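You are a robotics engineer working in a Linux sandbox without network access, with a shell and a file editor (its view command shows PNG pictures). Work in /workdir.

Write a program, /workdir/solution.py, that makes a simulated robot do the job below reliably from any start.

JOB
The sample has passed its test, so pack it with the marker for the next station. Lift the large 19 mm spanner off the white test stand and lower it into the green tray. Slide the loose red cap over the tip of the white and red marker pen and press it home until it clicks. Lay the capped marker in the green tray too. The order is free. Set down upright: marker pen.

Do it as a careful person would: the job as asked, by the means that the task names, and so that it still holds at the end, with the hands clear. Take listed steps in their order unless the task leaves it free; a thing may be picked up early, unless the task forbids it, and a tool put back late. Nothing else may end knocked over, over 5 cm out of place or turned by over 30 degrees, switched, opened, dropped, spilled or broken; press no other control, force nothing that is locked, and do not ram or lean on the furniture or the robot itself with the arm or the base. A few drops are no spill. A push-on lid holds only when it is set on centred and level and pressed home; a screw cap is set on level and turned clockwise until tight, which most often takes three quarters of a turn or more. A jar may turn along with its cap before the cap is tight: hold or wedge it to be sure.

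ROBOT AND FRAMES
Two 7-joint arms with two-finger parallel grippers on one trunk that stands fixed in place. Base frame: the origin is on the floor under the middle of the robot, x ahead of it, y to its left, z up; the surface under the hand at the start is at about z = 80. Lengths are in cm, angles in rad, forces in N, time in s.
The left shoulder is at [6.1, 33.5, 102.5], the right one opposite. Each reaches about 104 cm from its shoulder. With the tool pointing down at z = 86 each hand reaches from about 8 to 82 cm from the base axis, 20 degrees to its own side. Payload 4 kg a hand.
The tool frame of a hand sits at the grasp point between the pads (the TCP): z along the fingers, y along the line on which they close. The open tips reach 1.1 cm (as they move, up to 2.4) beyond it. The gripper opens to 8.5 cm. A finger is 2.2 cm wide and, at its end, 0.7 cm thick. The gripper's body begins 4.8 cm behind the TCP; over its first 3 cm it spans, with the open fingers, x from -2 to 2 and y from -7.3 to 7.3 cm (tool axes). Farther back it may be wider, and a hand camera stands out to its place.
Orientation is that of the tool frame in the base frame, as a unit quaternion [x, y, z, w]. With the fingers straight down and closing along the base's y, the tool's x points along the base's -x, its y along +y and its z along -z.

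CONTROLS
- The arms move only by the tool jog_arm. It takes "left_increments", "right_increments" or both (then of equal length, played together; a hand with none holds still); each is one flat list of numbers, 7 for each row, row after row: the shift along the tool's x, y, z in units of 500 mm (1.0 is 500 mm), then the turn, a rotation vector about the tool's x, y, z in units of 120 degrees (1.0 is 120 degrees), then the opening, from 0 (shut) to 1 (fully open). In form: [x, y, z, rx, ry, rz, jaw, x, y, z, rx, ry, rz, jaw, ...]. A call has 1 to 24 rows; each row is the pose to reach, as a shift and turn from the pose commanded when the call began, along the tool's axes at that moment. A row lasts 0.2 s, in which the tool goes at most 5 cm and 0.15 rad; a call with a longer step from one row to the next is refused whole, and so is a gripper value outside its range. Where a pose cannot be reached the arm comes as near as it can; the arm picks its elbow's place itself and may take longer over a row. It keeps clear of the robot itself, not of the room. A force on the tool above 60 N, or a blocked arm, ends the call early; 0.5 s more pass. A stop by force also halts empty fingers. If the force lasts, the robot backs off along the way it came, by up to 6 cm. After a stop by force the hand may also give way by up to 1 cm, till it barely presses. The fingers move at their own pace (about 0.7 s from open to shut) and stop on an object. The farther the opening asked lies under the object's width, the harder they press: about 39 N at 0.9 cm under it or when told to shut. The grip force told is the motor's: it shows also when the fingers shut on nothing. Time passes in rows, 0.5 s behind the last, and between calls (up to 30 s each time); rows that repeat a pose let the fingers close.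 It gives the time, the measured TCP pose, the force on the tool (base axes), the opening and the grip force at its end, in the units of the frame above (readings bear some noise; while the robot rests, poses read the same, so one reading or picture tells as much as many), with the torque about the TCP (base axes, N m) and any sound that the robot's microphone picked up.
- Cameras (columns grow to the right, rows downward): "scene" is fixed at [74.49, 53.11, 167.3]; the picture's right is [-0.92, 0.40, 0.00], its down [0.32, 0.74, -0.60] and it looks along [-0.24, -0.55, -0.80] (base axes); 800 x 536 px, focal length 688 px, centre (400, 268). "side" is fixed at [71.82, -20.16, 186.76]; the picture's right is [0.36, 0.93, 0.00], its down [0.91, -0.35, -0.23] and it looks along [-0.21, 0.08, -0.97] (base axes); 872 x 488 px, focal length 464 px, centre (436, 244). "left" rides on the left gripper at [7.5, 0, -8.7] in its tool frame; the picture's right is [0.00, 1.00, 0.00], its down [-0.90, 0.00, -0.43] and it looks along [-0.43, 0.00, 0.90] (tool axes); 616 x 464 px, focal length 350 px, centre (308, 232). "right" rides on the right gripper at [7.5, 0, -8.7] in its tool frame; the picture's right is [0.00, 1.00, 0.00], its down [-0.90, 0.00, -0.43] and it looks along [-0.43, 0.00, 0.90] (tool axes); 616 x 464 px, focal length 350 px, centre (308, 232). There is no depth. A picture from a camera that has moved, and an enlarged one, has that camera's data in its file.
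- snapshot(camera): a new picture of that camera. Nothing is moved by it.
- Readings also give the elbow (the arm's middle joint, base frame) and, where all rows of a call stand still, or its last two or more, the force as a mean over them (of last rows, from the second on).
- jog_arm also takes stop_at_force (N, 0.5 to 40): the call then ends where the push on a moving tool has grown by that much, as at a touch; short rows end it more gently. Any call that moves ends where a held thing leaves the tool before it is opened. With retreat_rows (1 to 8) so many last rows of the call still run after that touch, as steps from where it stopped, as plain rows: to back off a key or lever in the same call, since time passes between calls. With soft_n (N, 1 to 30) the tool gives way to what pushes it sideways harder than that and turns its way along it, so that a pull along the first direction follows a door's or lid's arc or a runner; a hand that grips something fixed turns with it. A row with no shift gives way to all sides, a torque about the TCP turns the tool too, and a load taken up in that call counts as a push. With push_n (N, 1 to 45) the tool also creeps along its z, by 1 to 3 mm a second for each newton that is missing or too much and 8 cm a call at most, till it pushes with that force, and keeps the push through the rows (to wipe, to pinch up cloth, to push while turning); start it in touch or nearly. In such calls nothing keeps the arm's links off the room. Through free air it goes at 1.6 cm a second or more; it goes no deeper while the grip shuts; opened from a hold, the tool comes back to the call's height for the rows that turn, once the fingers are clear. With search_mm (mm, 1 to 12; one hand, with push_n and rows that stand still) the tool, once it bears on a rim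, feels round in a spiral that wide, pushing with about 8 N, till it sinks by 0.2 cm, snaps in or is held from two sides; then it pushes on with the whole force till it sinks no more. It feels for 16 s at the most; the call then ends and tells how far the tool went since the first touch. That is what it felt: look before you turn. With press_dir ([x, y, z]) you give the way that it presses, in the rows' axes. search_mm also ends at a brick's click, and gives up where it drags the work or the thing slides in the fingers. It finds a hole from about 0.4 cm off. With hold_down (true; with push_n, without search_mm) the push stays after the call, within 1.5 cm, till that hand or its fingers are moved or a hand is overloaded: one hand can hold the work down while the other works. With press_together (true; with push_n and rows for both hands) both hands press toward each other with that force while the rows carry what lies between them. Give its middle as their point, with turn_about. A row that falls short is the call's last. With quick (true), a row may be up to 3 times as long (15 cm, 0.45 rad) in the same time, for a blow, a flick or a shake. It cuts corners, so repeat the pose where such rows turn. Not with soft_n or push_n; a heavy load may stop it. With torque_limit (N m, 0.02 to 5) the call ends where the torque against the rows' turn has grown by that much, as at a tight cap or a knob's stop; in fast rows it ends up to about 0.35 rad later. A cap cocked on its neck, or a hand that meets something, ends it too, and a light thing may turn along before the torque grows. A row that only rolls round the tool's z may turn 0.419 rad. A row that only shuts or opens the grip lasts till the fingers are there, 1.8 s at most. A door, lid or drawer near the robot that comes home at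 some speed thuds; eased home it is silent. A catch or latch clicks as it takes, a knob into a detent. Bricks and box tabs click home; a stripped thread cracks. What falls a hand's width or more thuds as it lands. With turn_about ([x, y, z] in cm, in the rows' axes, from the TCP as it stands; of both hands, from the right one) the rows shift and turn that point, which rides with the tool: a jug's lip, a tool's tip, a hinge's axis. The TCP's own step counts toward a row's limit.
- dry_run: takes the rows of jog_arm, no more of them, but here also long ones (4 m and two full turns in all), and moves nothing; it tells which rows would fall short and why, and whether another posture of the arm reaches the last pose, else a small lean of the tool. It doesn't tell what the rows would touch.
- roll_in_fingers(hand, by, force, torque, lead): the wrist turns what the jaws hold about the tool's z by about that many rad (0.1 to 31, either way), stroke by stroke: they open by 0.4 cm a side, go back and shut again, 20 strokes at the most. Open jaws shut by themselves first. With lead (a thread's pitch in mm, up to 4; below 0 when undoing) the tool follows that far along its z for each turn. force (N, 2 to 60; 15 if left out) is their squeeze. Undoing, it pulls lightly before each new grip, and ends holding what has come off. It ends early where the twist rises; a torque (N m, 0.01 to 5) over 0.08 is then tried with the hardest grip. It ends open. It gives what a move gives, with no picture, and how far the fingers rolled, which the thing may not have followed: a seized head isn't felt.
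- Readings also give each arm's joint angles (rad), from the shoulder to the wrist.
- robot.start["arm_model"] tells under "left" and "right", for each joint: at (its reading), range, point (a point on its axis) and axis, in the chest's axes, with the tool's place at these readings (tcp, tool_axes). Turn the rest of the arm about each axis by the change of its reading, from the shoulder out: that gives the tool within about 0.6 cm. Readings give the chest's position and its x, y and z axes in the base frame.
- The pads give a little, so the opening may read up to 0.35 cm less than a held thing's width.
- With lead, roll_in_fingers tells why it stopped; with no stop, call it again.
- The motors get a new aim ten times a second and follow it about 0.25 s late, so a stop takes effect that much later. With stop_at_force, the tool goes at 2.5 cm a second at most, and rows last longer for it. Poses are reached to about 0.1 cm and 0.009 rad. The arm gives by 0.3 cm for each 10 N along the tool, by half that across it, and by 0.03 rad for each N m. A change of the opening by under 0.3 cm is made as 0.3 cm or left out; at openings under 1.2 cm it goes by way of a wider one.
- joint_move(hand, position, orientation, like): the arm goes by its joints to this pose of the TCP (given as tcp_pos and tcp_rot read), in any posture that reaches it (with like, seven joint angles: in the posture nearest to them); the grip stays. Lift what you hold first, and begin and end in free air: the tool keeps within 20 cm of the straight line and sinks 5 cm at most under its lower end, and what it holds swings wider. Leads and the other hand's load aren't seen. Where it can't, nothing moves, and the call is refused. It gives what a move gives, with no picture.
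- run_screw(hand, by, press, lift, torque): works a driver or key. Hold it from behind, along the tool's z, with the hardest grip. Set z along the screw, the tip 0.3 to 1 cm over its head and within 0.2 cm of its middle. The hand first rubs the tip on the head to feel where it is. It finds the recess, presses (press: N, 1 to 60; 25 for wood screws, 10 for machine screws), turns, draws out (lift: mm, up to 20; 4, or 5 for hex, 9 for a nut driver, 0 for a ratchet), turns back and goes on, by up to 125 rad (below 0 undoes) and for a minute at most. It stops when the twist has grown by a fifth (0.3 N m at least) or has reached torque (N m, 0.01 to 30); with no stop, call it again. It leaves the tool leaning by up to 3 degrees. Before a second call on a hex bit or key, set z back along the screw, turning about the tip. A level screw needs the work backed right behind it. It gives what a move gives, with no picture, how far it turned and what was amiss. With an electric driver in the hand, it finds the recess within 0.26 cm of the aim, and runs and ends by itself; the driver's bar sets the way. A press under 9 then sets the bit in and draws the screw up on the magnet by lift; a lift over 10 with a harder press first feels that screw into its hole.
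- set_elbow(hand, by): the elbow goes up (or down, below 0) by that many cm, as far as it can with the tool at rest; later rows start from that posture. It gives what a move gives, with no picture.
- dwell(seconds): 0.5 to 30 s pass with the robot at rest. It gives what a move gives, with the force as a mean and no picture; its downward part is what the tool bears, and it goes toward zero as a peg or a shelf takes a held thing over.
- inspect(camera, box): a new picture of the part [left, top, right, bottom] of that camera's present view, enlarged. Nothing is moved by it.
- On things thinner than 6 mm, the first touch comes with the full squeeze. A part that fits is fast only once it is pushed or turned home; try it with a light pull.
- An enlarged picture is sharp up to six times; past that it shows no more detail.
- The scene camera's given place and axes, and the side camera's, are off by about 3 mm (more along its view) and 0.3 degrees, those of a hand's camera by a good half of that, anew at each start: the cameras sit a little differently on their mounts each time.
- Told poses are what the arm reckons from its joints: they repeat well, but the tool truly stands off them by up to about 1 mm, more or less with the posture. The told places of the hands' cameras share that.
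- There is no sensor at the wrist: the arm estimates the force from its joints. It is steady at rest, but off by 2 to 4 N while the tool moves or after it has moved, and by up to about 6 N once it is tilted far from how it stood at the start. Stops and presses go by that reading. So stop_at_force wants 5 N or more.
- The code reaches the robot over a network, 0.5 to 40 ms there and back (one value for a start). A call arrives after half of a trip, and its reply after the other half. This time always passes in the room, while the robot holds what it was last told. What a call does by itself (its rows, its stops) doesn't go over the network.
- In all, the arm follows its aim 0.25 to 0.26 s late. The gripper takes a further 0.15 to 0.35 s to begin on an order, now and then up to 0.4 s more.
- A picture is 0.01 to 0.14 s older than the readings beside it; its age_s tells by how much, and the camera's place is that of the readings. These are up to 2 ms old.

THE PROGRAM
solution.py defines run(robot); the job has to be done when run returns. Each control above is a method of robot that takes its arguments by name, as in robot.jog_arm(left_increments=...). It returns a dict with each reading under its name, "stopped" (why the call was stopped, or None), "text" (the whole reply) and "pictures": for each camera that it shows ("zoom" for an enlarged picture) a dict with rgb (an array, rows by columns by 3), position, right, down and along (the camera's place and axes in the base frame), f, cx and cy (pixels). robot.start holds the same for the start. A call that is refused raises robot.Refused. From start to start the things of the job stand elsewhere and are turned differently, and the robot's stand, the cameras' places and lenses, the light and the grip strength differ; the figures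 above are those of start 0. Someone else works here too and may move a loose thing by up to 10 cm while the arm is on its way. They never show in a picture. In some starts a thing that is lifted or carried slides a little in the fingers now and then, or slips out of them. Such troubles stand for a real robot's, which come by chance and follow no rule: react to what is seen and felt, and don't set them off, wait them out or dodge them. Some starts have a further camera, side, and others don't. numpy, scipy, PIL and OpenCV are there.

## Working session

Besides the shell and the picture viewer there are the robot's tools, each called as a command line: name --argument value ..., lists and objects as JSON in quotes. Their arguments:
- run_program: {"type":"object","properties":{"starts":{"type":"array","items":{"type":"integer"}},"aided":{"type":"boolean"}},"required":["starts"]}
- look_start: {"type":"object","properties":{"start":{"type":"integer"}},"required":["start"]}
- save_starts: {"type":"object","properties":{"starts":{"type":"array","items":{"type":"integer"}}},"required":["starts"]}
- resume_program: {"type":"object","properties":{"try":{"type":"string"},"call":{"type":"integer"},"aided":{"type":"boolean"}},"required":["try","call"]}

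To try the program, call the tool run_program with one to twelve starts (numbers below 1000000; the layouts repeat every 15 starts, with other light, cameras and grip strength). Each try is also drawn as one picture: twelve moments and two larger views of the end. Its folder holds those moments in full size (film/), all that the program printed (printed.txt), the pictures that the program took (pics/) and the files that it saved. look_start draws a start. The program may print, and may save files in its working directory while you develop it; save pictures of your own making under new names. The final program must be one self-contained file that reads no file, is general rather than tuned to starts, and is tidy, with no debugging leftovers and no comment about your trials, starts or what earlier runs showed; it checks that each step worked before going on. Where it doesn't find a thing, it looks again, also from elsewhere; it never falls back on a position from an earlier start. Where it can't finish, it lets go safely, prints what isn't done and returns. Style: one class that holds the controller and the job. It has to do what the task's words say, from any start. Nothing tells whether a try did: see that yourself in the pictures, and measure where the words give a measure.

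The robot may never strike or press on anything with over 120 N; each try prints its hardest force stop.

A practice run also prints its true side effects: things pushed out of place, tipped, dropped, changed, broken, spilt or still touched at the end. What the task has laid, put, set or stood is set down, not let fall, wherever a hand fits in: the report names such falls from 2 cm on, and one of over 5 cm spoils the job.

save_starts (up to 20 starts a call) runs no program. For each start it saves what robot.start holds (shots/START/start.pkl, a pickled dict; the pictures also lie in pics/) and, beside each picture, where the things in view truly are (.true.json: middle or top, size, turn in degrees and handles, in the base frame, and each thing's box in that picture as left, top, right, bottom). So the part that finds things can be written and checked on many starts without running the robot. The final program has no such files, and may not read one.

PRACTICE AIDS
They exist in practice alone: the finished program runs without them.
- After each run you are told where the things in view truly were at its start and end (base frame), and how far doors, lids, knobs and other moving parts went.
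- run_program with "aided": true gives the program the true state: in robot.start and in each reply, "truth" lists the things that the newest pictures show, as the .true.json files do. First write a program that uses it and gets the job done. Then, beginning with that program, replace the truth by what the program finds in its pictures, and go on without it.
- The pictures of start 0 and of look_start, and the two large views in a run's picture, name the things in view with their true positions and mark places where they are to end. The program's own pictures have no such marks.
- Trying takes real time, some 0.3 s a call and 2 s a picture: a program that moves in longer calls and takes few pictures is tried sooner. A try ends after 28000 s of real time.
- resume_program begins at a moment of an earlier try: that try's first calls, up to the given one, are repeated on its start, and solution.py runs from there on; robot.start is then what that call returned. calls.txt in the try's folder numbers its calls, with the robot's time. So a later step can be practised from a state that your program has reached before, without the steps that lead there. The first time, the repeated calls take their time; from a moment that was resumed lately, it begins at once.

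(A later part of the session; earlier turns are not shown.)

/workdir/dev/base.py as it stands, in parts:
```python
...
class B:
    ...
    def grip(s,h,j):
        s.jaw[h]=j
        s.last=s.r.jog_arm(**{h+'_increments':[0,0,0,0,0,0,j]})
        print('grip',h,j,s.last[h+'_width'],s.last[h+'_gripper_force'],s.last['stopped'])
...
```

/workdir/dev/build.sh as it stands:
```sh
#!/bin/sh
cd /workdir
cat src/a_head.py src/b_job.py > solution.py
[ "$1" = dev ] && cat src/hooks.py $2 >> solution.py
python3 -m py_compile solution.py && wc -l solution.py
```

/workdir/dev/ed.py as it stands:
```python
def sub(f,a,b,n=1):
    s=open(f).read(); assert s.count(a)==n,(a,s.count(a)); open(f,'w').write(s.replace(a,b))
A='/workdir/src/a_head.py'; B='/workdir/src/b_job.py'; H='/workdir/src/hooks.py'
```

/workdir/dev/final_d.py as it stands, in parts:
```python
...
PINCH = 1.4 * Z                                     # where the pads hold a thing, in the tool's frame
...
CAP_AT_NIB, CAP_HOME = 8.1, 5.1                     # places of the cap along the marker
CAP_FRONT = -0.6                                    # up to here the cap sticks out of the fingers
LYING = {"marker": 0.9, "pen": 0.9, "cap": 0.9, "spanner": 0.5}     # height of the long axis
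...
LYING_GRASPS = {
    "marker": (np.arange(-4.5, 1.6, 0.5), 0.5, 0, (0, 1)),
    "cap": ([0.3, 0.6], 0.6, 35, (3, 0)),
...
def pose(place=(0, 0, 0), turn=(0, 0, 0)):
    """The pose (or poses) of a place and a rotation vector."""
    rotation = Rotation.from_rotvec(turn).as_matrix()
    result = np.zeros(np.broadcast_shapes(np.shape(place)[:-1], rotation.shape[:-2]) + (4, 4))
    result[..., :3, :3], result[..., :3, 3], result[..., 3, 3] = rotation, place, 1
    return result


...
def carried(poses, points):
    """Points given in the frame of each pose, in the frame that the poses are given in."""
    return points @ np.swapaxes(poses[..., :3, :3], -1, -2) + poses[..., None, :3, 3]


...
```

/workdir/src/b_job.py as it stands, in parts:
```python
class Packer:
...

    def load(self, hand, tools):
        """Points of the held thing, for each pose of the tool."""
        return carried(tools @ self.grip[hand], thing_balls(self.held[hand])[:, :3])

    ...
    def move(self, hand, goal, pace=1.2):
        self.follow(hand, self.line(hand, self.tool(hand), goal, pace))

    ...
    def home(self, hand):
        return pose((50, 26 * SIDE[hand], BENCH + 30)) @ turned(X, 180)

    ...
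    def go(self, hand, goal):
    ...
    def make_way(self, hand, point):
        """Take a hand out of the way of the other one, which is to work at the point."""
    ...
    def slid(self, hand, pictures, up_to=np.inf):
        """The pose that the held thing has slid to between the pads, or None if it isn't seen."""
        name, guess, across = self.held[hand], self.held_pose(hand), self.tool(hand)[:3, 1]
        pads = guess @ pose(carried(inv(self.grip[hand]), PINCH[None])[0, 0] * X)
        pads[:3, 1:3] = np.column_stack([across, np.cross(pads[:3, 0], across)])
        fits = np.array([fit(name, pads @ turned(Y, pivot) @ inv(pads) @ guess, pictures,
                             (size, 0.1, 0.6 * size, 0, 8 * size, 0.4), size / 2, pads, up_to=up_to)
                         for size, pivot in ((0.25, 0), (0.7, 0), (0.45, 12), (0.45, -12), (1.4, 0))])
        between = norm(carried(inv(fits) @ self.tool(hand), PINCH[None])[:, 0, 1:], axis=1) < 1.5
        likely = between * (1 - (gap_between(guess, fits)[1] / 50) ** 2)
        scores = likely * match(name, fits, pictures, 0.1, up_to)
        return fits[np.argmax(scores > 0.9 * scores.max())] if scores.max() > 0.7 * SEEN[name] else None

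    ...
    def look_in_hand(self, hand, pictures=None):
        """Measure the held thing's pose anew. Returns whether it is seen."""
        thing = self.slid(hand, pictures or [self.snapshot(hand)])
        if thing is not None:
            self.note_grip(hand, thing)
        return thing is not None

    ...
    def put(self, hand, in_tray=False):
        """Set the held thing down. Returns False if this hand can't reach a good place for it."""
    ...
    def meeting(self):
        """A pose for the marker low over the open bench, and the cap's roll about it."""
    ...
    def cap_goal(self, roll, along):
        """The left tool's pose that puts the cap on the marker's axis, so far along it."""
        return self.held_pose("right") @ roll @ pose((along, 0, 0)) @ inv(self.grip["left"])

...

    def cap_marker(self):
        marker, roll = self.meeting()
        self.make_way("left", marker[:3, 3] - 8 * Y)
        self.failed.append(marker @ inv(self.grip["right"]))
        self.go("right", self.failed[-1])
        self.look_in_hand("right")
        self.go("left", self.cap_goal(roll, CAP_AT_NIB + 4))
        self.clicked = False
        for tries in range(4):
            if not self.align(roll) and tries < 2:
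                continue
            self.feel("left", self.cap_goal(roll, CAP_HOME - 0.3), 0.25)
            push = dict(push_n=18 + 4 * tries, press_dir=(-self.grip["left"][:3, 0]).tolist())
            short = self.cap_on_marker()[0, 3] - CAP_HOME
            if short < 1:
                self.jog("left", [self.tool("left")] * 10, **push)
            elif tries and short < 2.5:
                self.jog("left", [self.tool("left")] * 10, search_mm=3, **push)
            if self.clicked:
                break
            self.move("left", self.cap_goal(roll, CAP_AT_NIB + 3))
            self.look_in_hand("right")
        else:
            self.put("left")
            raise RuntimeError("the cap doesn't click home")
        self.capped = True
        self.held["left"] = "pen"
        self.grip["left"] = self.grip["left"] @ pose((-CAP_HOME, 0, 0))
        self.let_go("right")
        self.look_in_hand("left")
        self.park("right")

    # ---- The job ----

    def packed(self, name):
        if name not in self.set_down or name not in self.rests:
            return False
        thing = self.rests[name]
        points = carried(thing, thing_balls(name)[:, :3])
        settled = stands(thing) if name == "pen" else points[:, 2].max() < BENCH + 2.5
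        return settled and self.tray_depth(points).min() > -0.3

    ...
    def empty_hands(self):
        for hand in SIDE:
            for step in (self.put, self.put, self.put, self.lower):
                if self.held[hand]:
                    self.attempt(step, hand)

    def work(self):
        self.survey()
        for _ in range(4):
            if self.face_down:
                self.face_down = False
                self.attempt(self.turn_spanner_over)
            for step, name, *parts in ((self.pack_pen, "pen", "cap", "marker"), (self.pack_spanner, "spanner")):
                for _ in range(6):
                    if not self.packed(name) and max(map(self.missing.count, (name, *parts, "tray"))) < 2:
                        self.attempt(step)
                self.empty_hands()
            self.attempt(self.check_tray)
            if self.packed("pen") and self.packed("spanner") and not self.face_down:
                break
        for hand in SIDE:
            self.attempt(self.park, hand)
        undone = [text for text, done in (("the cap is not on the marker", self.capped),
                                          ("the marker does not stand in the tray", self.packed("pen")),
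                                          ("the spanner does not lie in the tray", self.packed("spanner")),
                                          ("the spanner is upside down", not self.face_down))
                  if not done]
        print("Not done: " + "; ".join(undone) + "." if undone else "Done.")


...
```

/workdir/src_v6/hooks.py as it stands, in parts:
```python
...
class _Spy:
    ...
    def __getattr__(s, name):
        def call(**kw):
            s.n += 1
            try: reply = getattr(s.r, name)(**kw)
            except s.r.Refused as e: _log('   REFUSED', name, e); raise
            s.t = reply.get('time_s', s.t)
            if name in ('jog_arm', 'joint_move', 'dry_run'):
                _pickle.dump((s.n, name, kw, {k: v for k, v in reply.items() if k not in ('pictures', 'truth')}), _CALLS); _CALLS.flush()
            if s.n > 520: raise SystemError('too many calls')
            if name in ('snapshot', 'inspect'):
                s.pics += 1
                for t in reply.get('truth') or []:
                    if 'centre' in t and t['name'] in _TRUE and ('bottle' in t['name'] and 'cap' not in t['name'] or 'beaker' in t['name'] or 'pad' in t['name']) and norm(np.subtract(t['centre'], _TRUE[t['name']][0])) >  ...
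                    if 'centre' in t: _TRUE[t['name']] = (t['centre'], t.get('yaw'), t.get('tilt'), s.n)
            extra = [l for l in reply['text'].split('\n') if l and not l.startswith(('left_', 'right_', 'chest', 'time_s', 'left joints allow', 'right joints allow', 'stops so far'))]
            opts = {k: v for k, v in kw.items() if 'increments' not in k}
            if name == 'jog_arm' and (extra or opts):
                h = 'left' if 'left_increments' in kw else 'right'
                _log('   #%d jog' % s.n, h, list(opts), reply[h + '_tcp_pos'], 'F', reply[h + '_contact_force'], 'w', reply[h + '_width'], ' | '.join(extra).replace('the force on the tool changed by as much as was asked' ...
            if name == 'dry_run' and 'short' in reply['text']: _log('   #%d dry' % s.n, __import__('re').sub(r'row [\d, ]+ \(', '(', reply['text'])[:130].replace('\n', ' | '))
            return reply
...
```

```bash
cd /workdir; cut -c1-200 runs/049_start403/log.txt | grep -v "search\b.*\(tray\|spanner\)\| dry \|close_in\|seize" | sed -n 3,48p; echo ...; grep -n "Setback\|pick \| put " runs/049_start403/log.txt | cut -c1-130 | tail -32
```

```text
#16 19s survey pad [ 83.35805101 -28.75152875  85.15      ] cpu 12.6
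#19 36s search cap (60.81 -17.18 82.20 h0.0 e90.0) [0.52] n1 true ([60.9, -17.0, 82.2], -90.0, 0, 19) cpu 0.1
#21 38s search cap (60.82 -17.16 82.20 h0.0 e90.0) [0.55] n1 true ([60.9, -17.0, 82.2], -90.0, 0, 21) cpu 0.1
   #23 jog left ['stop_at_force'] [60.76, -16.75, 84.13] F [1.0, 1.1, 0.4] w 4.05 
#26 44s pick left cap True grip (0.31 0.00 2.00 h-180.0 e-70.1) w 2.05 cpu 0.4
#31 54s search marker (66.86 -7.00 80.90 h-0.1 e0.0) [0.4] n1 true ([66.9, -6.9, 80.9], -90.0, 90, 31) cpu 0.1
#33 56s search marker (66.90 -7.01 80.90 h-0.1 e0.0) [0.34] n1 true ([66.9, -6.9, 80.9], -90.0, 90, 33) cpu 0.1
   #35 jog right ['stop_at_force'] [66.73, -7.0, 82.56] F [0.7, -1.1, -0.9] w 3.73 
#38 63s pick right marker True grip (0.01 0.00 1.71 h-0.0 e5.2) w 1.76 cpu 0.7
#38 63s meeting (61.00 -2.82 85.97 h90.0 e20.0) right z [ 0.26  0.41 -0.87] left z [-0.33 -0.85 -0.4 ] cpu 1.3
#41 68s look_in_hand right True grip (-2.69 0.00 0.69 h0.0 e13.3) at (60.75 -5.75 85.77 h87.7 e12.0) [] true ([61.2, -5.1, 84.3], -10.0, 58, 41) cpu 0.3
#47 76s sight_joint True [ 9.7  -0.16 -1.75] tilt [  1.  -19.9] L (0.45 0.00 1.89 h-180.0 e-69.4) R (-2.47 0.00 2.44 h0.0 e-7.2) [] cpu 0.7
#50 78s sight_joint True [ 9.59 -0.06 -0.15] tilt [-1.3  0.2] L (0.54 0.00 1.92 h180.0 e-70.5) R (-2.77 0.00 2.41 h-0.0 e-7.2) [] cpu 0.6
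#53 80s sight_joint True [ 9.33 -0.   -0.07] tilt [ 0.5 -0.2] L (0.54 0.00 1.90 h180.0 e-70.0) R (-2.70 0.00 2.40 h-0.0 e-7.3) [] cpu 0.7
   #55 jog left ['stop_at_force'] [61.04, 1.36, 88.31] F [1.3, 1.2, -1.9] w 2.05 stopped in row 15 (left hand): touch
   #56 jog left ['push_n', 'press_dir'] [61.25, 0.43, 87.83] F [-1.9, 14.0, 9.7] w 2.05 
#58 89s look_in_hand right True grip (-2.85 0.00 2.59 h-0.0 e-5.7) at (61.32 -5.51 83.83 h92.8 e29.9) [] true ([61.2, -5.5, 84.1], -10.0, 59, 58) cpu 0.4
#61 90s sight_joint True [10.28  0.03 -0.43] tilt [ 0.1 -0.9] L (0.55 0.00 1.93 h180.0 e-70.1) R (-2.88 0.00 2.42 h0.0 e-6.7) [] cpu 0.9
#64 91s sight_joint True [ 9.2  -0.12  0.03] tilt [ 0.  -0.2] L (0.53 0.00 1.94 h-180.0 e-70.1) R (-2.73 0.00 2.53 h-0.0 e-6.8) [] cpu 0.7
   #66 jog left ['stop_at_force'] [61.19, 1.16, 87.97] F [1.5, 1.0, 0.5] w 2.05 stopped in row 15 (left hand): touch
   #67 jog left ['push_n', 'press_dir'] [61.53, -0.13, 87.37] F [-2.9, 15.9, 10.6] w 2.05 
#69 100s look_in_hand right True grip (-2.92 0.00 2.55 h-0.0 e-3.3) at (61.38 -5.89 83.67 h91.6 e27.3) [] true ([61.3, -5.9, 84.0], -10.0, 62, 69) cpu 0.3
#72 102s sight_joint True [10.52  0.03 -0.42] tilt [-0.7 -1.3] L (0.40 0.00 1.71 h-180.0 e-70.6) R (-2.93 0.00 2.31 h-0.0 e-4.4) [] cpu 0.8
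#75 103s sight_joint True [ 9.17 -0.06 -0.08] tilt [-0.3  0. ] L (0.43 0.00 1.76 h180.0 e-71.1) R (-2.71 0.00 2.31 h0.0 e-4.5) [] cpu 0.7
   #77 jog left ['stop_at_force'] [61.26, 0.69, 87.46] F [3.3, 2.1, -1.1] w 2.05 stopped in row 15 (left hand): touch
   #78 jog left ['push_n', 'press_dir'] [61.69, -0.88, 86.81] F [-1.4, 20.7, 11.6] w 2.05 
#80 112s look_in_hand right True grip (-2.81 0.00 2.33 h-0.0 e-2.4) at (61.36 -6.20 83.70 h91.1 e26.2) [] true ([61.3, -6.3, 83.9], -10.0, 63, 80) cpu 0.3
#83 114s sight_joint True [10.46 -0.11 -0.16] tilt [ 0.5 -0.3] L (0.40 0.00 1.69 h180.0 e-70.8) R (-2.80 0.00 2.22 h0.0 e-3.0) [] cpu 0.7
#86 115s sight_joint True [ 9.26  0.07 -0.05] tilt [ 0.  -0.2] L (0.41 0.00 1.72 h180.0 e-71.0) R (-2.71 0.00 2.26 h0.0 e-3.0) [] cpu 0.6
   #88 jog left ['stop_at_force'] [61.36, 0.24, 87.06] F [3.5, 1.1, 1.1] w 2.05 stopped in row 16 (left hand): touch
   #89 jog left ['push_n', 'press_dir'] [61.87, -1.54, 86.27] F [-1.9, 23.4, 13.0] w 2.05 
#91 124s look_in_hand right True grip (-2.78 0.00 2.23 h0.0 e-1.0) at (61.42 -6.57 83.65 h90.1 e24.4) [] true ([61.4, -6.6, 83.8], -9.0, 65, 91) cpu 0.3
   #97 jog left ['stop_at_force'] [60.18, 7.09, 85.47] F [-0.1, -0.1, -0.5] w 2.05 
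   #98 jog left ['stop_at_force'] [60.16, 7.11, 83.79] F [0.2, 0.9, 0.4] w 2.05 stopped in row 15 (left hand): touch
   #99 jog left ['stop_at_force'] [60.21, 7.09, 83.79] F [0.4, 0.5, 1.5] w 2.05 stopped in row 5 (left hand): touch
#101 141s put left tray=False True tray(70.69 32.30 80.00 h160.6 e0.0) spanner(83.25 -27.96 85.65 h-82.0 e0.0) cap(60.00 7.00 82.20 h-135.0 e90.0) cpu 0.8
>> Setback: the cap doesn't click home.
#106 145s search cap (59.79 6.62 82.20 h-135.0 e90.0) [0.52] n1 true ([60.0, 6.9, 82.2], -135.0, 0, 106) cpu 0.1
#108 147s search cap (59.83 6.63 82.20 h-135.0 e90.0) [0.55] n1 true ([60.0, 6.9, 82.2], -135.0, 0, 108) cpu 0.1
   #110 jog left ['stop_at_force'] [59.92, 6.89, 84.02] F [-1.0, 1.2, 1.2] w 4.05 
   #113 jog left [] [59.99, 6.92, 86.73] F [-0.6, 0.2, -1.0] w 0.0 stopped in row 5 (left hand): the held thing left the tool
>> Setback: the cap slipped out of the left hand.
#123 164s search cap (65.17 7.73 80.90 h-126.2 e0.0) [0.66, 0.66, 0.66, 0.66] n3 true ([60.0, 6.9, 82.2], -135.0, 0, 108) cpu 0.4
#126 166s search cap (65.21 7.72 80.90 h-126.2 e0.0) [0.57] n1 true ([65.6, 7.9, 80.8], 144.0, 90, 126) cpu 0.1
   hollow 0.04 [-19.  -5.  20.]
#126 166s find_mouth (65.21 7.72 80.90 h53.8 e0.0) true ([65.6, 7.9, 80.8], 144.0, 90, 126) cpu 0.2
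...
11:#26 44s pick left cap True grip (0.31 0.00 2.00 h-180.0 e-70.1) w 2.05 cpu 0.4
17:#38 63s pick right marker True grip (0.01 0.00 1.71 h-0.0 e5.2) w 1.76 cpu 0.7
44:#101 141s put left tray=False True tray(70.69 32.30 80.00 h160.6 e0.0) spanner(83.25 -27.96 85.65 h-82.0 e0.0) cap(60.00 7.00 8
45:>> Setback: the cap doesn't click home.
52:>> Setback: the cap slipped out of the left hand.
62:#136 179s pick left cap True grip (0.33 0.00 1.86 h180.0 e-15.3) w 1.76 cpu 1.4
87:>> Setback: the cap slipped out of the left hand.
97:#216 302s pick left cap True grip (0.48 0.00 2.53 h-180.0 e-35.0) w 1.76 cpu 1.5
101:>> Setback: the cap slipped out of the left hand.
103:>> Setback: the marker slipped out of the right hand.
113:#250 349s pick left cap True grip (0.49 0.00 2.46 h180.0 e-30.2) w 1.81 cpu 1.6
121:#270 373s pick right marker True grip (1.52 0.00 1.97 h-180.0 e-4.8) w 1.76 cpu 1.9
125:>> Setback: the cap slipped out of the left hand.
130:#287 398s put right tray=False True tray(70.69 32.30 80.00 h160.6 e0.0) spanner(83.25 -27.96 85.65 h-82.0 e0.0) marker(60.00 -
137:#300 415s pick right spanner True grip (-4.03 0.00 1.81 h-180.0 e8.3) w 1.65 cpu 1.0
139:>> Setback: the spanner slipped out of the right hand.
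147:#324 454s pick left spanner True grip (0.11 0.00 2.56 h0.0 e29.9) w 1.57 cpu 0.7
149:>> Setback: the spanner slipped out of the left hand.
157:>> Setback: the spanner slipped out of the left hand.
196:#405 530s pick left spanner True grip (-2.06 0.00 1.12 h0.0 e0.4) w 1.59 cpu 0.6
203:#422 561s put left tray=True True marker(60.00 -1.00 80.90 h150.0 e0.0) tray(70.69 32.30 80.00 h160.6 e0.0) spanner(70.43 32.6
212:#437 581s pick left spanner True grip (-0.47 0.00 1.98 h0.0 e0.3) w 1.57 cpu 0.5
226:#476 647s pick left cap True grip (0.23 0.00 2.05 h180.0 e-9.8) w 1.81 cpu 3.6
240:#500 684s put right tray=False True marker(60.00 -1.00 80.90 h150.0 e0.0) tray(70.87 32.19 80.00 h160.5 e0.0) spanner(58.00 -1
```

```bash
cd /workdir; for f in runs/0[1-4]*/log.txt; do awk -v f=$f '/pick right marker True/{match($0,/grip \([^)]*\)/); g=substr($0,RSTART,RLENGTH)} /look_in_hand right True/ && g!=""{match($0,/grip \([^)]*\)/); print f, g, "->", substr($0,RSTART,RLENGTH); g=""} /pick right spanner/{g=""}' $f; done | awk '{a=$3; gsub(/\(/,"",a); b=$10; gsub(/\(/,"",b); d=b-a; if (d>0.45||d<-0.45) print; n++} END{print n, "in all"}' | cut -c1-150
```

```text
runs/049_start403/log.txt grip (0.01 0.00 1.71 h-0.0 e5.2) -> grip (-2.69 0.00 0.69 h0.0 e13.3)
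runs/049_start408/log.txt grip (0.50 0.00 1.70 h0.0 e4.6) -> grip (-2.33 0.00 2.14 h-0.0 e-7.4)
83 in all
```

```bash
cd /workdir; sed -n 147,240p runs/049_start403/log.txt | grep -v " dry " | cut -c1-205
```

```text
#324 454s pick left spanner True grip (0.11 0.00 2.56 h0.0 e29.9) w 1.57 cpu 0.7
   #326 jog left [] [60.94, -0.17, 93.3] F [1.1, -0.2, 0.7] w 0.0 stopped in row 12 (left hand): the held thing left the tool
>> Setback: the spanner slipped out of the left hand.
#337 475s search spanner (61.22 -4.42 82.02 h-100.7 e-7.5) [0.19, 0.04, 0.04, 0.39, 0.16, 0.39, 0.22] n3 true ([61.2, -4.2, 81.8], -101.0, 173, 337) cpu 2.5
#342 487s search spanner (60.91 -4.26 82.03 h-100.8 e-7.5) [0.36] n1 true ([61.2, -4.2, 81.8], -101.0, 173, 342) cpu 0.1
#344 489s search spanner (60.76 -4.39 82.77 h-99.9 e-11.2) [0.3] n1 true ([61.2, -4.2, 81.8], -101.0, 173, 344) cpu 0.1
#344 489s close_in left spanner tool (60.40 -6.22 82.70 h-101.5 e-2.6) z [ 0.14  0.02 -0.99] in thing [ 1.92 -0.13  0.93] crowd 0.00 cpu 0.3
   #346 jog left ['stop_at_force'] [60.47, -6.25, 82.68] F [-2.1, -0.7, 0.5] w 4.05 
#348 494s seize left spanner (60.91 -4.26 82.03 h-100.8 e-7.5) z [ 0.14  0.01 -0.99] F [-0.2, 0.9, -1.7] w 1.59 cpu 0.0
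   #349 jog left [] [60.4, -6.23, 85.24] F [0.6, 0.1, -2.1] w 0.0 stopped in row 5 (left hand): the held thing left the tool
>> Setback: the spanner slipped out of the left hand.
#393 511s search spanner (61.20 -4.34 81.90 h-101.1 e-6.9) [0.26, 0.26, 0.25, 0.26, 0.4, 0.26, 0.26] n3 true ([61.2, -4.2, 81.8], -101.0, 174, 393) cpu 2.2
#398 521s search spanner (60.95 -4.16 82.01 h-100.7 e-7.5) [0.35] n1 true ([61.2, -4.2, 81.8], -101.0, 174, 398) cpu 0.1
#400 523s search spanner (60.98 -4.24 82.02 h-100.5 e-7.5) [0.29] n1 true ([61.2, -4.2, 81.8], -101.0, 174, 400) cpu 0.1
#400 523s close_in left spanner tool (60.41 -6.22 82.85 h-100.7 e-7.5) z [ 0.16  0.1  -0.98] in thing [ 2.   -0.16  1.11] crowd 0.05 cpu 0.2
   #402 jog left ['stop_at_force'] [60.51, -6.07, 82.89] F [-0.7, 0.0, -0.1] w 4.0 
#404 529s seize left spanner (60.95 -4.16 82.01 h-100.7 e-7.5) z [ 0.17  0.09 -0.98] F [-0.9, 0.3, -0.6] w 1.59 cpu 0.0
#405 530s pick left spanner True grip (-2.06 0.00 1.12 h0.0 e0.4) w 1.59 cpu 0.6
#412 546s look_in_hand left True grip (-2.03 0.00 0.86 h0.0 e-1.2) at (70.54 32.37 89.59 h-51.4 e1.6) [] true ([70.7, 32.4, 89.1], -52.0, 177, 412) cpu 0.4
#412 546s search tray (71.19 32.39 80.00 h158.1 e0.0) [0.19, 0.2, 0.2, 0.19, 0.17] n2 true ([71.0, 32.5, 83.0], 160.0, 0, 412) cpu 0.5
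   #415 jog left ['stop_at_force'] [71.66, 30.82, 84.43] F [-0.7, 0.6, -0.6] w 1.59 
   #416 jog left ['stop_at_force'] [71.77, 30.77, 82.93] F [-0.2, 0.4, -1.3] w 1.59 stopped in row 16 (left hand): touch
   #417 jog left ['stop_at_force'] [71.75, 30.78, 82.93] F [-0.9, 0.7, -0.5] w 1.59 stopped in row 5 (left hand): touch
#422 561s search spanner (70.43 32.61 80.90 h-51.0 e0.0) [0.29] n2 true ([70.8, 32.6, 80.9], -51.0, 180, 422) cpu 0.1
#422 561s put left tray=True True marker(60.00 -1.00 80.90 h150.0 e0.0) tray(70.69 32.30 80.00 h160.6 e0.0) spanner(70.43 32.61 80.90 h-51.0 e0.0) cpu 4.2
#427 568s search tray (70.87 32.19 80.00 h160.5 e0.0) [0.32] n1 true ([71.1, 32.5, 83.0], 160.0, 0, 427) cpu 0.1
#427 568s search spanner (70.44 32.45 80.90 h-51.1 e0.0) [0.38] n1 true ([70.8, 32.6, 80.9], -51.0, 180, 427) cpu 0.1
#427 568s check_tray face down True cpu 0.4
#430 572s search spanner (70.42 32.61 80.90 h-51.1 e0.0) [0.32] n1 true ([70.8, 32.6, 80.9], -51.0, 180, 430) cpu 0.1
#432 574s search spanner (70.22 32.83 80.90 h-50.5 e0.0) [0.18] n1 true ([70.8, 32.6, 80.9], -51.0, 180, 432) cpu 0.1
#432 574s close_in left spanner tool (70.73 32.22 82.85 h-51.1 e0.0) z [-0. -0. -1.] in thing [0.5  0.   1.95] crowd 0.00 cpu 0.2
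   #434 jog left ['stop_at_force'] [70.65, 32.22, 82.86] F [-0.5, 2.5, 1.4] w 4.05 
#436 579s seize left spanner (70.42 32.61 80.90 h-51.1 e0.0) z [ 0.   -0.01 -1.  ] F [0.3, 0.5, 1.1] w 1.57 cpu 0.0
#437 581s pick left spanner True grip (-0.47 0.00 1.98 h0.0 e0.3) w 1.57 cpu 0.5
#441 589s look_in_hand left True grip (-0.61 0.00 2.39 h0.0 e0.6) at (61.36 10.27 91.39 h-77.2 e56.0) [] true ([61.5, 10.5, 91.4], -78.0, 121, 441) cpu 0.3
   #445 jog right ['stop_at_force'] [61.65, 5.4, 95.46] F [0.3, -0.2, -2.2] w 5.05 
   #446 jog right ['stop_at_force'] [61.84, 6.39, 95.47] F [-0.5, 0.5, -2.3] w 5.05 
#447 603s seize right spanner (61.36 10.27 91.39 h-77.2 e56.0) z [0.14 0.99 0.03] F [-0.5, 0.8, -2.1] w 1.57 cpu 0.0
#462 628s search cap (58.99 12.95 80.90 h5.5 e0.0) [0.62, 0.61, 0.62, 0.61] n3 true ([59.3, 13.2, 80.8], 95.0, 90, 459) cpu 0.4
#465 631s search cap (59.18 13.02 80.90 h4.8 e0.0) [0.57] n1 true ([59.3, 13.2, 80.8], 95.0, 90, 465) cpu 0.1
   hollow 0.59 [-14.  -8.  15.]
#465 631s find_mouth (59.18 13.02 80.90 h4.8 e0.0) true ([59.3, 13.2, 80.8], 95.0, 90, 465) cpu 0.2
#469 638s search cap (59.24 13.13 80.90 h4.7 e0.0) [0.56] n1 true ([59.3, 13.2, 80.8], 95.0, 90, 469) cpu 0.1
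#471 640s search cap (59.27 13.12 80.90 h5.2 e0.0) [0.57] n1 true ([59.3, 13.2, 80.8], 95.0, 90, 471) cpu 0.1
#471 640s close_in left cap tool (59.93 12.91 82.80 h-173.4 e9.9) z [-0.19  0.12 -0.98] in thing [ 0.64 -0.27  1.9 ] crowd 0.00 cpu 0.2
   #473 jog left ['stop_at_force'] [59.97, 12.91, 82.76] F [0.0, 1.0, 0.0] w 4.05 
#475 646s seize left cap (59.27 13.12 80.90 h5.2 e0.0) z [-0.18  0.13 -0.98] F [-0.3, 1.0, -1.8] w 1.81 cpu 0.0
#476 647s pick left cap True grip (0.23 0.00 2.05 h180.0 e-9.8) w 1.81 cpu 3.6
#489 669s look_in_hand right True grip (3.57 0.00 4.32 h180.0 e-24.3) at (60.18 -13.28 83.00 h-59.9 e-5.4) [] true ([59.8, -12.6, 83.9], -60.0, 1, 489) cpu 0.3
#492 672s look_in_hand right True grip (3.74 0.00 4.24 h-180.0 e-24.4) at (57.96 -14.86 84.21 h-74.9 e-0.2) [] true ([57.8, -14.1, 84.9], -75.0, 6, 492) cpu 0.3
   #495 jog right ['stop_at_force'] [59.34, -20.03, 84.13] F [0.5, -0.3, -1.5] w 1.57 
   #496 jog right ['stop_at_force'] [59.33, -19.98, 82.64] F [0.8, -1.9, 0.6] w 1.57 stopped in row 14 (right hand): touch
   #497 jog right ['stop_at_force'] [59.32, -19.98, 82.64] F [0.5, -1.7, 0.7] w 1.57 stopped in row 5 (right hand): touch
#500 684s put right tray=False True marker(60.00 -1.00 80.90 h150.0 e0.0) tray(70.87 32.19 80.00 h160.5 e0.0) spanner(58.00 -15.00 80.50 h-75.0 e0.0) cpu 11.7
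```

View /workdir/runs/049_start403/film.png

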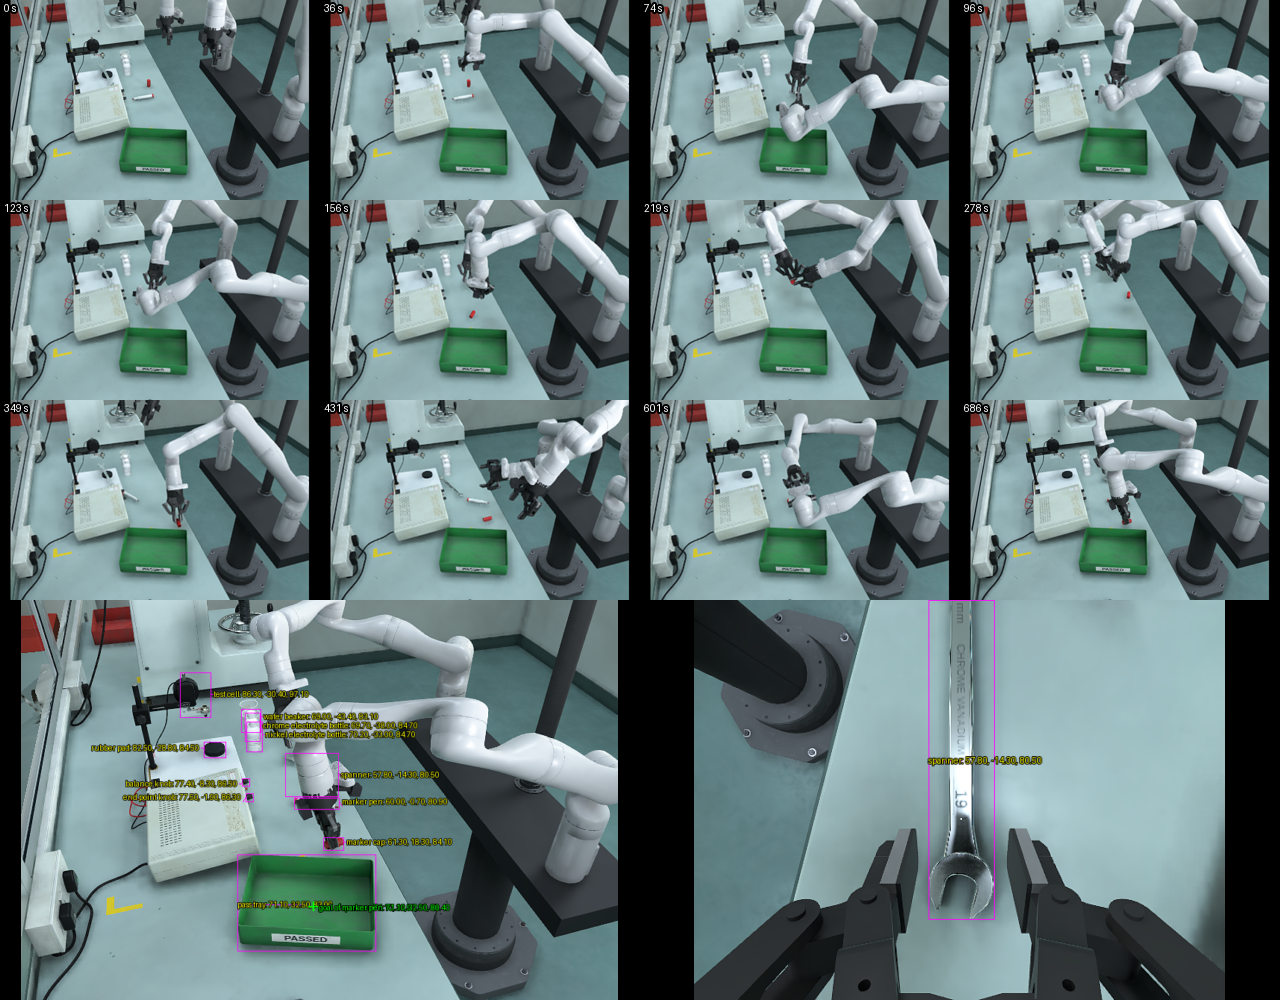

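```bash
cd /workdir/dev; python3 - <<'E'
from ed import *
sub(A,'''"marker": (np.arange(-4.5, 1.6, 0.5), 0.5, 0, (0, 1)),''','''"marker": (np.arange(-4.5, 0.6, 0.5), 0, 0, (0, 1)),''')
sub(A,'''CAP_FRONT = -0.6 ''','''BELOW_CAP = 1.5                                     # up to here along it the pads leave room for the cap
CAP_FRONT = -0.6 ''')
sub(B,'''    def load(self, hand, tools):
''','''    def pinched(self, hand):
        """The place along the held thing at which the pads hold it."""
        return carried(inv(self.grip[hand]), PINCH[None])[0, 0]

    def load(self, hand, tools):
''')
sub(B,"pads = guess @ pose(carried(inv(self.grip[hand]), PINCH[None])[0, 0] * X)","pads = guess @ pose(self.pinched(hand) * X)")
sub(B,'''    def cap_marker(self):
        marker, roll = self.meeting()
        self.make_way("left", marker[:3, 3] - 8 * Y)
        self.failed.append(marker @ inv(self.grip["right"]))
        self.go("right", self.failed[-1])
        self.look_in_hand("right")
        self.go("left", self.cap_goal(roll, CAP_AT_NIB + 4))
        self.clicked = False
        for tries in range(4):
''','''    def press_cap(self, roll):
        """Slide the cap on and press it, harder each time. Returns whether it has clicked home."""
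        self.clicked = False
        for tries in range(4):
''')
sub(B,'''            if self.clicked:
                break
            self.move("left", self.cap_goal(roll, CAP_AT_NIB + 3))
            self.look_in_hand("right")
        else:
            self.put("left")
            raise RuntimeError("the cap doesn't click home")
''','''            if self.clicked:
                break
            self.move("left", self.cap_goal(roll, CAP_AT_NIB + 3))
            self.look_in_hand("right")
            if self.pinched("right") > BELOW_CAP:
                break
        return self.clicked

    def cap_marker(self):
        marker, roll = self.meeting()
        self.make_way("left", marker[:3, 3] - 8 * Y)
        self.failed.append(marker @ inv(self.grip["right"]))
        self.go("right", self.failed[-1])
        self.look_in_hand("right")
        if self.pinched("right") > BELOW_CAP:
            self.put("right")
            raise RuntimeError("the marker has slid too far between the fingers")
        self.go("left", self.cap_goal(roll, CAP_AT_NIB + 4))
        if not self.press_cap(roll):
            self.empty_hands()
            raise RuntimeError("the cap doesn't click home")
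''')
sub(B,'''                for _ in range(6):
                    if not self.packed(name)''','''                for _ in range(12):
                    if not self.packed(name)''')
sub(H,"s.n > 520","s.n > 900")
E
grep -h "close_in right marker" ../runs/0[34]*/log.txt | grep -o "in thing \[[^]]*\]" | awk '{gsub(/\[/,""); printf "%.0f\n",$3*2}' | sort -n | uniq -c; grep -n "def press_cap" -A22 ../src/b_job.py
```

```text
      1 -3
     10 -1
     12 -0
      1 0
      8 1
      2 2
      1 3
938:    def press_cap(self, roll):
939-        """Slide the cap on and press it, harder each time. Returns whether it has clicked home."""
940-        self.clicked = False
941-        for tries in range(4):
942-            if not self.align(roll) and tries < 2:
943-                continue
944-            self.feel("left", self.cap_goal(roll, CAP_HOME - 0.3), 0.25)
945-            push = dict(push_n=18 + 4 * tries, press_dir=(-self.grip["left"][:3, 0]).tolist())
946-            short = self.cap_on_marker()[0, 3] - CAP_HOME
947-            if short < 1:
948-                self.jog("left", [self.tool("left")] * 10, **push)
949-            elif tries and short < 2.5:
950-                self.jog("left", [self.tool("left")] * 10, search_mm=3, **push)
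951-            if self.clicked:
952-                break
953-            self.move("left", self.cap_goal(roll, CAP_AT_NIB + 3))
954-            self.look_in_hand("right")
955-            if self.pinched("right") > BELOW_CAP:
956-                break
957-        return self.clicked
958-
959-    def cap_marker(self):
960-        marker, roll = self.meeting()
```

```bash
cd /workdir/dev; python3 - <<'E'
from ed import *
sub(A,'''"marker": (np.arange(-4.5, 0.6, 0.5), 0, 0, (0, 1)),''','''"marker": (np.arange(-4.5, 1.1, 0.5), 0.5, 0, (0, 1)),''')
E
cd ..; grep -h "left the tool" runs/*/log.txt | awk '{print $3,$4}' | sort | uniq -c; echo; sed -n '/^#136 179s/,/^#287/p' runs/049_start403/log.txt | grep -v " dry \|sight_joint\|close_in\|seize\|stop_at_force" | cut -c1-190; awk 'length>115' src/*.py | grep -v "_log\|_wrap\|_TRUE\|extra\|centre"
```

```text
      1 left ['search_mm',
      3 left ['stop_at_force']
     41 left []
     29 right []
      1 the left
      1 the right

#136 179s pick left cap True grip (0.33 0.00 1.86 h180.0 e-15.3) w 1.76 cpu 1.4
#136 179s meeting (59.59 -7.44 90.97 h60.0 e20.0) right z [-0.29  0.49 -0.82] left z [ 0.68 -0.49 -0.54] cpu 1.4
#139 184s look_in_hand right True grip (-2.88 0.00 2.34 h-0.0 e1.6) at (59.52 -7.46 90.79 h61.4 e17.6) [] true ([59.7, -7.5, 91.1], -22.0, 71, 139) cpu 0.4
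#154 210s look_in_hand right True grip (-2.92 0.00 2.36 h0.0 e1.4) at (59.39 -7.98 90.65 h61.8 e17.1) [] true ([59.6, -8.0, 91.0], -22.0, 72, 154) cpu 0.4
   #164 jog left ['search_mm', 'push_n', 'press_dir'] [60.25, -3.88, 92.85] F [1.2, 1.0, -0.3] w 1.76 the left tool went since the first touch: [-0.53, -1.27, -0.76] | stopped in row 10 (lef
#166 237s look_in_hand right True grip (-2.95 0.00 2.36 h0.0 e1.6) at (59.06 -9.68 89.78 h62.5 e15.0) [] true ([59.3, -9.7, 90.1], -22.0, 73, 166) cpu 0.4
   #175 jog left ['search_mm', 'push_n', 'press_dir'] [60.07, -5.49, 91.86] F [0.0, 1.8, -0.7] w 1.76 the left tool went since the first touch: [-0.54, -1.49, -0.79] | stopped in row 10 (lef
#177 251s look_in_hand right True grip (-2.89 0.00 2.29 h-0.0 e1.1) at (58.84 -11.35 89.06 h62.8 e13.4) [] true ([59.0, -11.4, 89.3], -22.0, 75, 177) cpu 0.3
   #186 jog left ['push_n', 'press_dir'] [60.02, -6.67, 91.04] F [13.0, 22.1, 4.5] w 1.76 
#188 262s look_in_hand right True grip (-3.07 0.00 2.24 h-0.0 e-0.5) at (58.72 -11.76 88.94 h62.0 e14.5) [] true ([58.9, -11.6, 89.2], -22.0, 76, 188) cpu 0.4
   #192 jog left [] [61.47, 0.44, 97.17] F [-0.3, -0.1, -0.4] w 0.0 heard: thud | stopped in row 8 (left hand): the held thing left the tool
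>> Setback: the cap slipped out of the left hand.
#203 286s search cap (52.49 -5.18 80.90 h-111.9 e0.0) [0.62, 0.62, 0.62, 0.62] n3 true ([52.9, -5.1, 80.8], 158.0, 90, 203) cpu 0.4
#206 290s search cap (52.52 -5.15 80.90 h-113.1 e0.0) [0.56] n1 true ([52.9, -5.1, 80.8], 158.0, 90, 206) cpu 0.1
   hollow -0.02 [-15.   4.  16.]
#206 290s find_mouth (52.52 -5.15 80.90 h66.9 e0.0) true ([52.9, -5.1, 80.8], 158.0, 90, 206) cpu 0.2
#209 294s search cap (52.57 -5.00 80.90 h67.8 e0.0) [0.55] n1 true ([52.9, -5.1, 80.8], 158.0, 90, 209) cpu 0.1
#211 296s search cap (52.59 -4.99 80.90 h67.9 e0.0) [0.56] n1 true ([52.9, -5.1, 80.8], 158.0, 90, 211) cpu 0.1
#216 302s pick left cap True grip (0.48 0.00 2.53 h-180.0 e-35.0) w 1.76 cpu 1.5
#216 302s meeting (62.41 2.56 85.97 h120.0 e20.0) right z [ 0.29  0.5  -0.82] left z [-0.33 -0.58 -0.74] cpu 1.4
#221 313s look_in_hand right True grip (-3.45 0.00 1.52 h0.0 e7.4) at (62.36 1.84 86.52 h116.0 e13.2) [] true ([62.3, 2.8, 86.1], 7.0, 58, 221) cpu 0.3
   #223 jog left [] [58.67, 14.27, 90.29] F [3.4, -0.2, -1.3] w 0.0 stopped in row 13 (left hand): the held thing left the tool
>> Setback: the cap slipped out of the left hand.
   #225 jog right [] [66.04, -10.63, 88.95] F [-0.3, -0.5, -1.5] w 0.0 stopped in row 10 (right hand): the held thing left the tool
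>> Setback: the marker slipped out of the right hand.
#236 332s search cap (55.78 19.77 80.90 h86.0 e0.0) [0.66, 0.66, 0.66, 0.66] n3 true ([56.1, 19.9, 80.8], -4.0, 90, 236) cpu 0.3
#239 334s search cap (55.78 19.76 80.90 h86.6 e0.0) [0.57] n1 true ([56.1, 19.9, 80.8], -4.0, 90, 239) cpu 0.1
   hollow 0.68 [-13.   8.  16.]
#239 334s find_mouth (55.78 19.76 80.90 h-93.4 e0.0) true ([56.1, 19.9, 80.8], -4.0, 90, 239) cpu 0.2
#243 341s search cap (56.04 19.88 80.90 h-93.7 e0.0) [0.55] n1 true ([56.1, 19.9, 80.8], -4.0, 90, 243) cpu 0.1
#245 343s search cap (56.05 19.81 80.90 h-93.7 e0.0) [0.56] n1 true ([56.1, 19.9, 80.8], -4.0, 90, 245) cpu 0.1
#250 349s pick left cap True grip (0.49 0.00 2.46 h180.0 e-30.2) w 1.81 cpu 1.6
#259 357s search marker (72.85 -9.37 80.90 h122.4 e0.0) [0.37, 0.17, 0.05, 0.21] n3 true ([72.9, -9.3, 80.9], -148.0, 90, 259) cpu 0.8
#262 362s search marker (72.75 -9.30 80.90 h122.4 e0.0) [0.37] n1 true ([72.9, -9.3, 80.9], -148.0, 90, 262) cpu 0.1
#264 364s search marker (72.75 -9.28 80.90 h122.5 e0.0) [0.31] n1 true ([72.9, -9.3, 80.9], -148.0, 90, 264) cpu 0.1
#270 373s pick right marker True grip (1.52 0.00 1.97 h-180.0 e-4.8) w 1.76 cpu 1.9
#270 373s meeting (62.41 -2.44 85.97 h120.0 e20.0) right z [ 0.53  0.49 -0.69] left z [-0.4  -0.53 -0.75] cpu 1.5
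#273 377s look_in_hand right True grip (1.54 0.00 2.18 h-180.0 e-4.9) at (62.54 -2.40 85.82 h120.1 e19.9) [] true ([62.5, -2.6, 85.9], -164.0, 70, 273) cpu 0.4
   #275 jog left [] [59.08, 11.77, 90.03] F [1.6, 1.0, -1.1] w 0.0 stopped in row 21 (left hand): the held thing left the tool
>> Setback: the cap slipped out of the left hand.
#279 386s look_in_hand right True grip (1.57 0.00 1.78 h-180.0 e-5.0) at (60.01 -0.97 84.84 h149.8 e0.1) [] true ([60.1, -1.0, 84.6], -120.0, 90, 279) cpu 0.6
#287 398s put right tray=False True tray(70.69 32.30 80.00 h160.6 e0.0) spanner(83.25 -27.96 85.65 h-82.0 e0.0) marker(60.00 -1.00 80.90 h150.0 e0.0) cpu 1.4
    return '(%.2f %.2f %.2f h%.1f e%.1f)' % (*T[:3, 3], np.degrees(np.arctan2(T[1, 0], T[0, 0])), np.degrees(np.arcsin(np.clip(T[2, 0], -1, 1))))
    def __init__(s, robot): s.r = robot; s.start = robot.start; s.Refused = robot.Refused; s.n = 0; s.t = 0; s.pics = 0
                _pickle.dump((s.n, name, kw, {k: v for k, v in reply.items() if k not in ('pictures', 'truth')}), _CALLS); _CALLS.flush()
    self._layout = int(np.argmin(norm(np.array(_LAYOUTS) - [*self.rests['tray'][:2, 3], *self.rests['spanner'][:2, 3]], axis=1)))
    return prepared({**{k: np.array(v) if isinstance(v, list) else v for k, v in c.items()}, 'rgb': np.array(_Image.open(f).convert('RGB'))})
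            p.now = p.robot.joint_move(hand=h, position=T[:3, 3].tolist(), like=PLAIN_POSTURE, orientation=Rotation.from_matrix(T[:3, :3]).as_quat().tolist())
```

```bash
cd /workdir; grep -B3 -A3 "left the tool" runs/*/log.txt | grep -B3 -A3 "\(search_mm\|stop_at_force\).*left the tool" | cut -c1-230 | sed 's#runs/##; s#/log.txt##'
```

```text
010_start0-#74 98s sight_joint [ 9.52 -0.07  0.03] cpu 0.3
010_start0-   #75 jog left ['stop_at_force'] [53.7, 7.59, 92.82] F [0.4, 1.1, 0.6] w 1.8 stopped in row 13 (left hand): the force on the tool changed by as much as was asked; the commanded pose now lies on the row's l
010_start0-   #76 jog left ['stop_at_force'] [53.75, 7.32, 92.52] F [0.2, 1.2, 0.1] w 1.8 stopped in row 5 (left hand): the force on the tool changed by as much as was asked; the commanded pose now lies on the row's l
010_start0:   #77 jog left ['search_mm', 'push_n', 'press_dir'] [53.58, 5.99, 90.23] F [-1.3, -0.2, -0.7] w 1.8 the left tool went since the first touch: [-0.14, -1.12, -2.0] | stopped in row 10 (right hand): the held
010_start0->> Setback: the marker slipped out of the right hand.
010_start0-#84 111s search marker (55.12 -1.25 82.56 h85.2 e1.4) [0.25, 0.25, 0.15, 0.25] n4 true ([55.1, -1.3, 80.9], -5.0, 90, 84) cpu 1.7
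010_start0-#87 116s best_grasp right marker tool (55.12 -1.28 83.70 h85.2 e1.4) z [ 0.    0.02 -1.  ] in thing [0.   0.   1.15] crowd 0.00 cpu 0.1
--
020_start27-#156 245s pick left spanner True grip (0.01 0.00 2.04 h-0.0 e0.1) w 1.56 cpu 0.7
020_start27-#163 258s look_in_hand left True grip (-0.19 0.00 1.99 h0.0 e1.0) at (62.40 33.81 89.49 h35.6 e-0.9) [0.33, 0.33, 0.32] true ([62.5, 33.9, 89.2], 36.0, 1, 163) cpu 0.5
020_start27-#163 258s search tray (62.43 34.10 80.00 h3.7 e0.0) [0.21] n2 true ([62.5, 34.2, 83.0], -176.0, 0, 163) cpu 0.3
020_start27:   #166 jog left ['stop_at_force'] [62.61, 33.9, 84.21] F [-0.6, -0.5, 0.6] w 0.0 stopped in row 15 (left hand): the held thing left the tool
020_start27->> Setback: the spanner slipped out of the left hand.
020_start27-#178 278s search spanner (63.06 33.57 80.90 h35.9 e0.0) [0.41, 0.23, 0.13, 0.47, 0.47, 0.26, 0.22] n3 true ([62.9, 33.7, 80.9], 36.0, 0, 178) cpu 3.6
020_start27-#181 285s search spanner (62.94 33.62 80.90 h36.4 e0.0) [0.35] n1 true ([62.9, 33.7, 80.9], 36.0, 0, 181) cpu 0.1
--
046_start27-#155 233s pick left spanner True grip (-0.58 0.00 2.03 h0.0 e0.1) w 1.56 cpu 0.7
046_start27-#162 246s look_in_hand left True grip (-0.56 0.00 2.14 h-0.0 e-0.3) at (62.86 34.21 89.31 h-144.3 e0.2) [] true ([62.9, 34.3, 88.9], -144.0, 0, 162) cpu 0.5
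046_start27-#162 246s search tray (62.42 34.15 80.00 h-176.4 e0.0) [0.21] n2 true ([62.5, 34.2, 83.0], -176.0, 0, 162) cpu 0.2
046_start27:   #165 jog left ['stop_at_force'] [62.41, 33.85, 85.39] F [-1.2, 0.0, 1.1] w 0.0 stopped in row 14 (left hand): the held thing left the tool
046_start27->> Setback: the spanner slipped out of the left hand.
046_start27-#178 269s search spanner (62.86 34.47 80.90 h-143.5 e0.0) [0.35, 0.17, 0.15, 0.42, 0.42, 0.19, 0.19] n3 true ([62.7, 34.6, 80.9], -143.0, 0, 178) cpu 2.7
046_start27-#181 276s search spanner (62.68 34.51 80.90 h-143.4 e0.0) [0.42] n1 true ([62.7, 34.6, 80.9], -143.0, 0, 181) cpu 0.1
--
047_start15-#133 204s pick left spanner True grip (-0.46 0.00 1.99 h0.0 e0.2) w 1.56 cpu 0.7
047_start15-#140 216s look_in_hand left True grip (-0.28 0.00 2.01 h-0.0 e0.8) at (56.30 21.60 89.39 h-24.2 e-0.2) [] true ([56.4, 21.5, 89.0], -24.0, 1, 140) cpu 0.5
047_start15-#140 216s search tray (56.06 21.67 80.00 h8.1 e0.0) [0.24] n2 true ([56.3, 21.8, 83.0], 8.0, 0, 140) cpu 0.2
047_start15:   #143 jog left ['stop_at_force'] [56.4, 21.53, 88.27] F [-1.2, -0.2, 1.2] w 0.0 stopped in row 7 (left hand): the held thing left the tool
047_start15->> Setback: the spanner slipped out of the left hand.
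047_start15-#154 232s search spanner (55.96 21.18 80.90 h-23.7 e0.0) [0.37, 0.17, 0.14, 0.4, 0.4, 0.4, 0.4] n3 true ([56.1, 21.3, 80.9], -23.0, 0, 154) cpu 2.5
047_start15-#157 238s search spanner (55.90 21.23 80.90 h-23.7 e0.0) [0.3] n1 true ([56.1, 21.3, 80.9], -23.0, 0, 157) cpu 0.1
```

```bash
cd /workdir; dev/build.sh dev; python3 -m pyflakes solution.py 2>/dev/null | head; python3 -c "import ast;ast.parse(open('solution.py').read())"
```

```text
1556 solution.py
```

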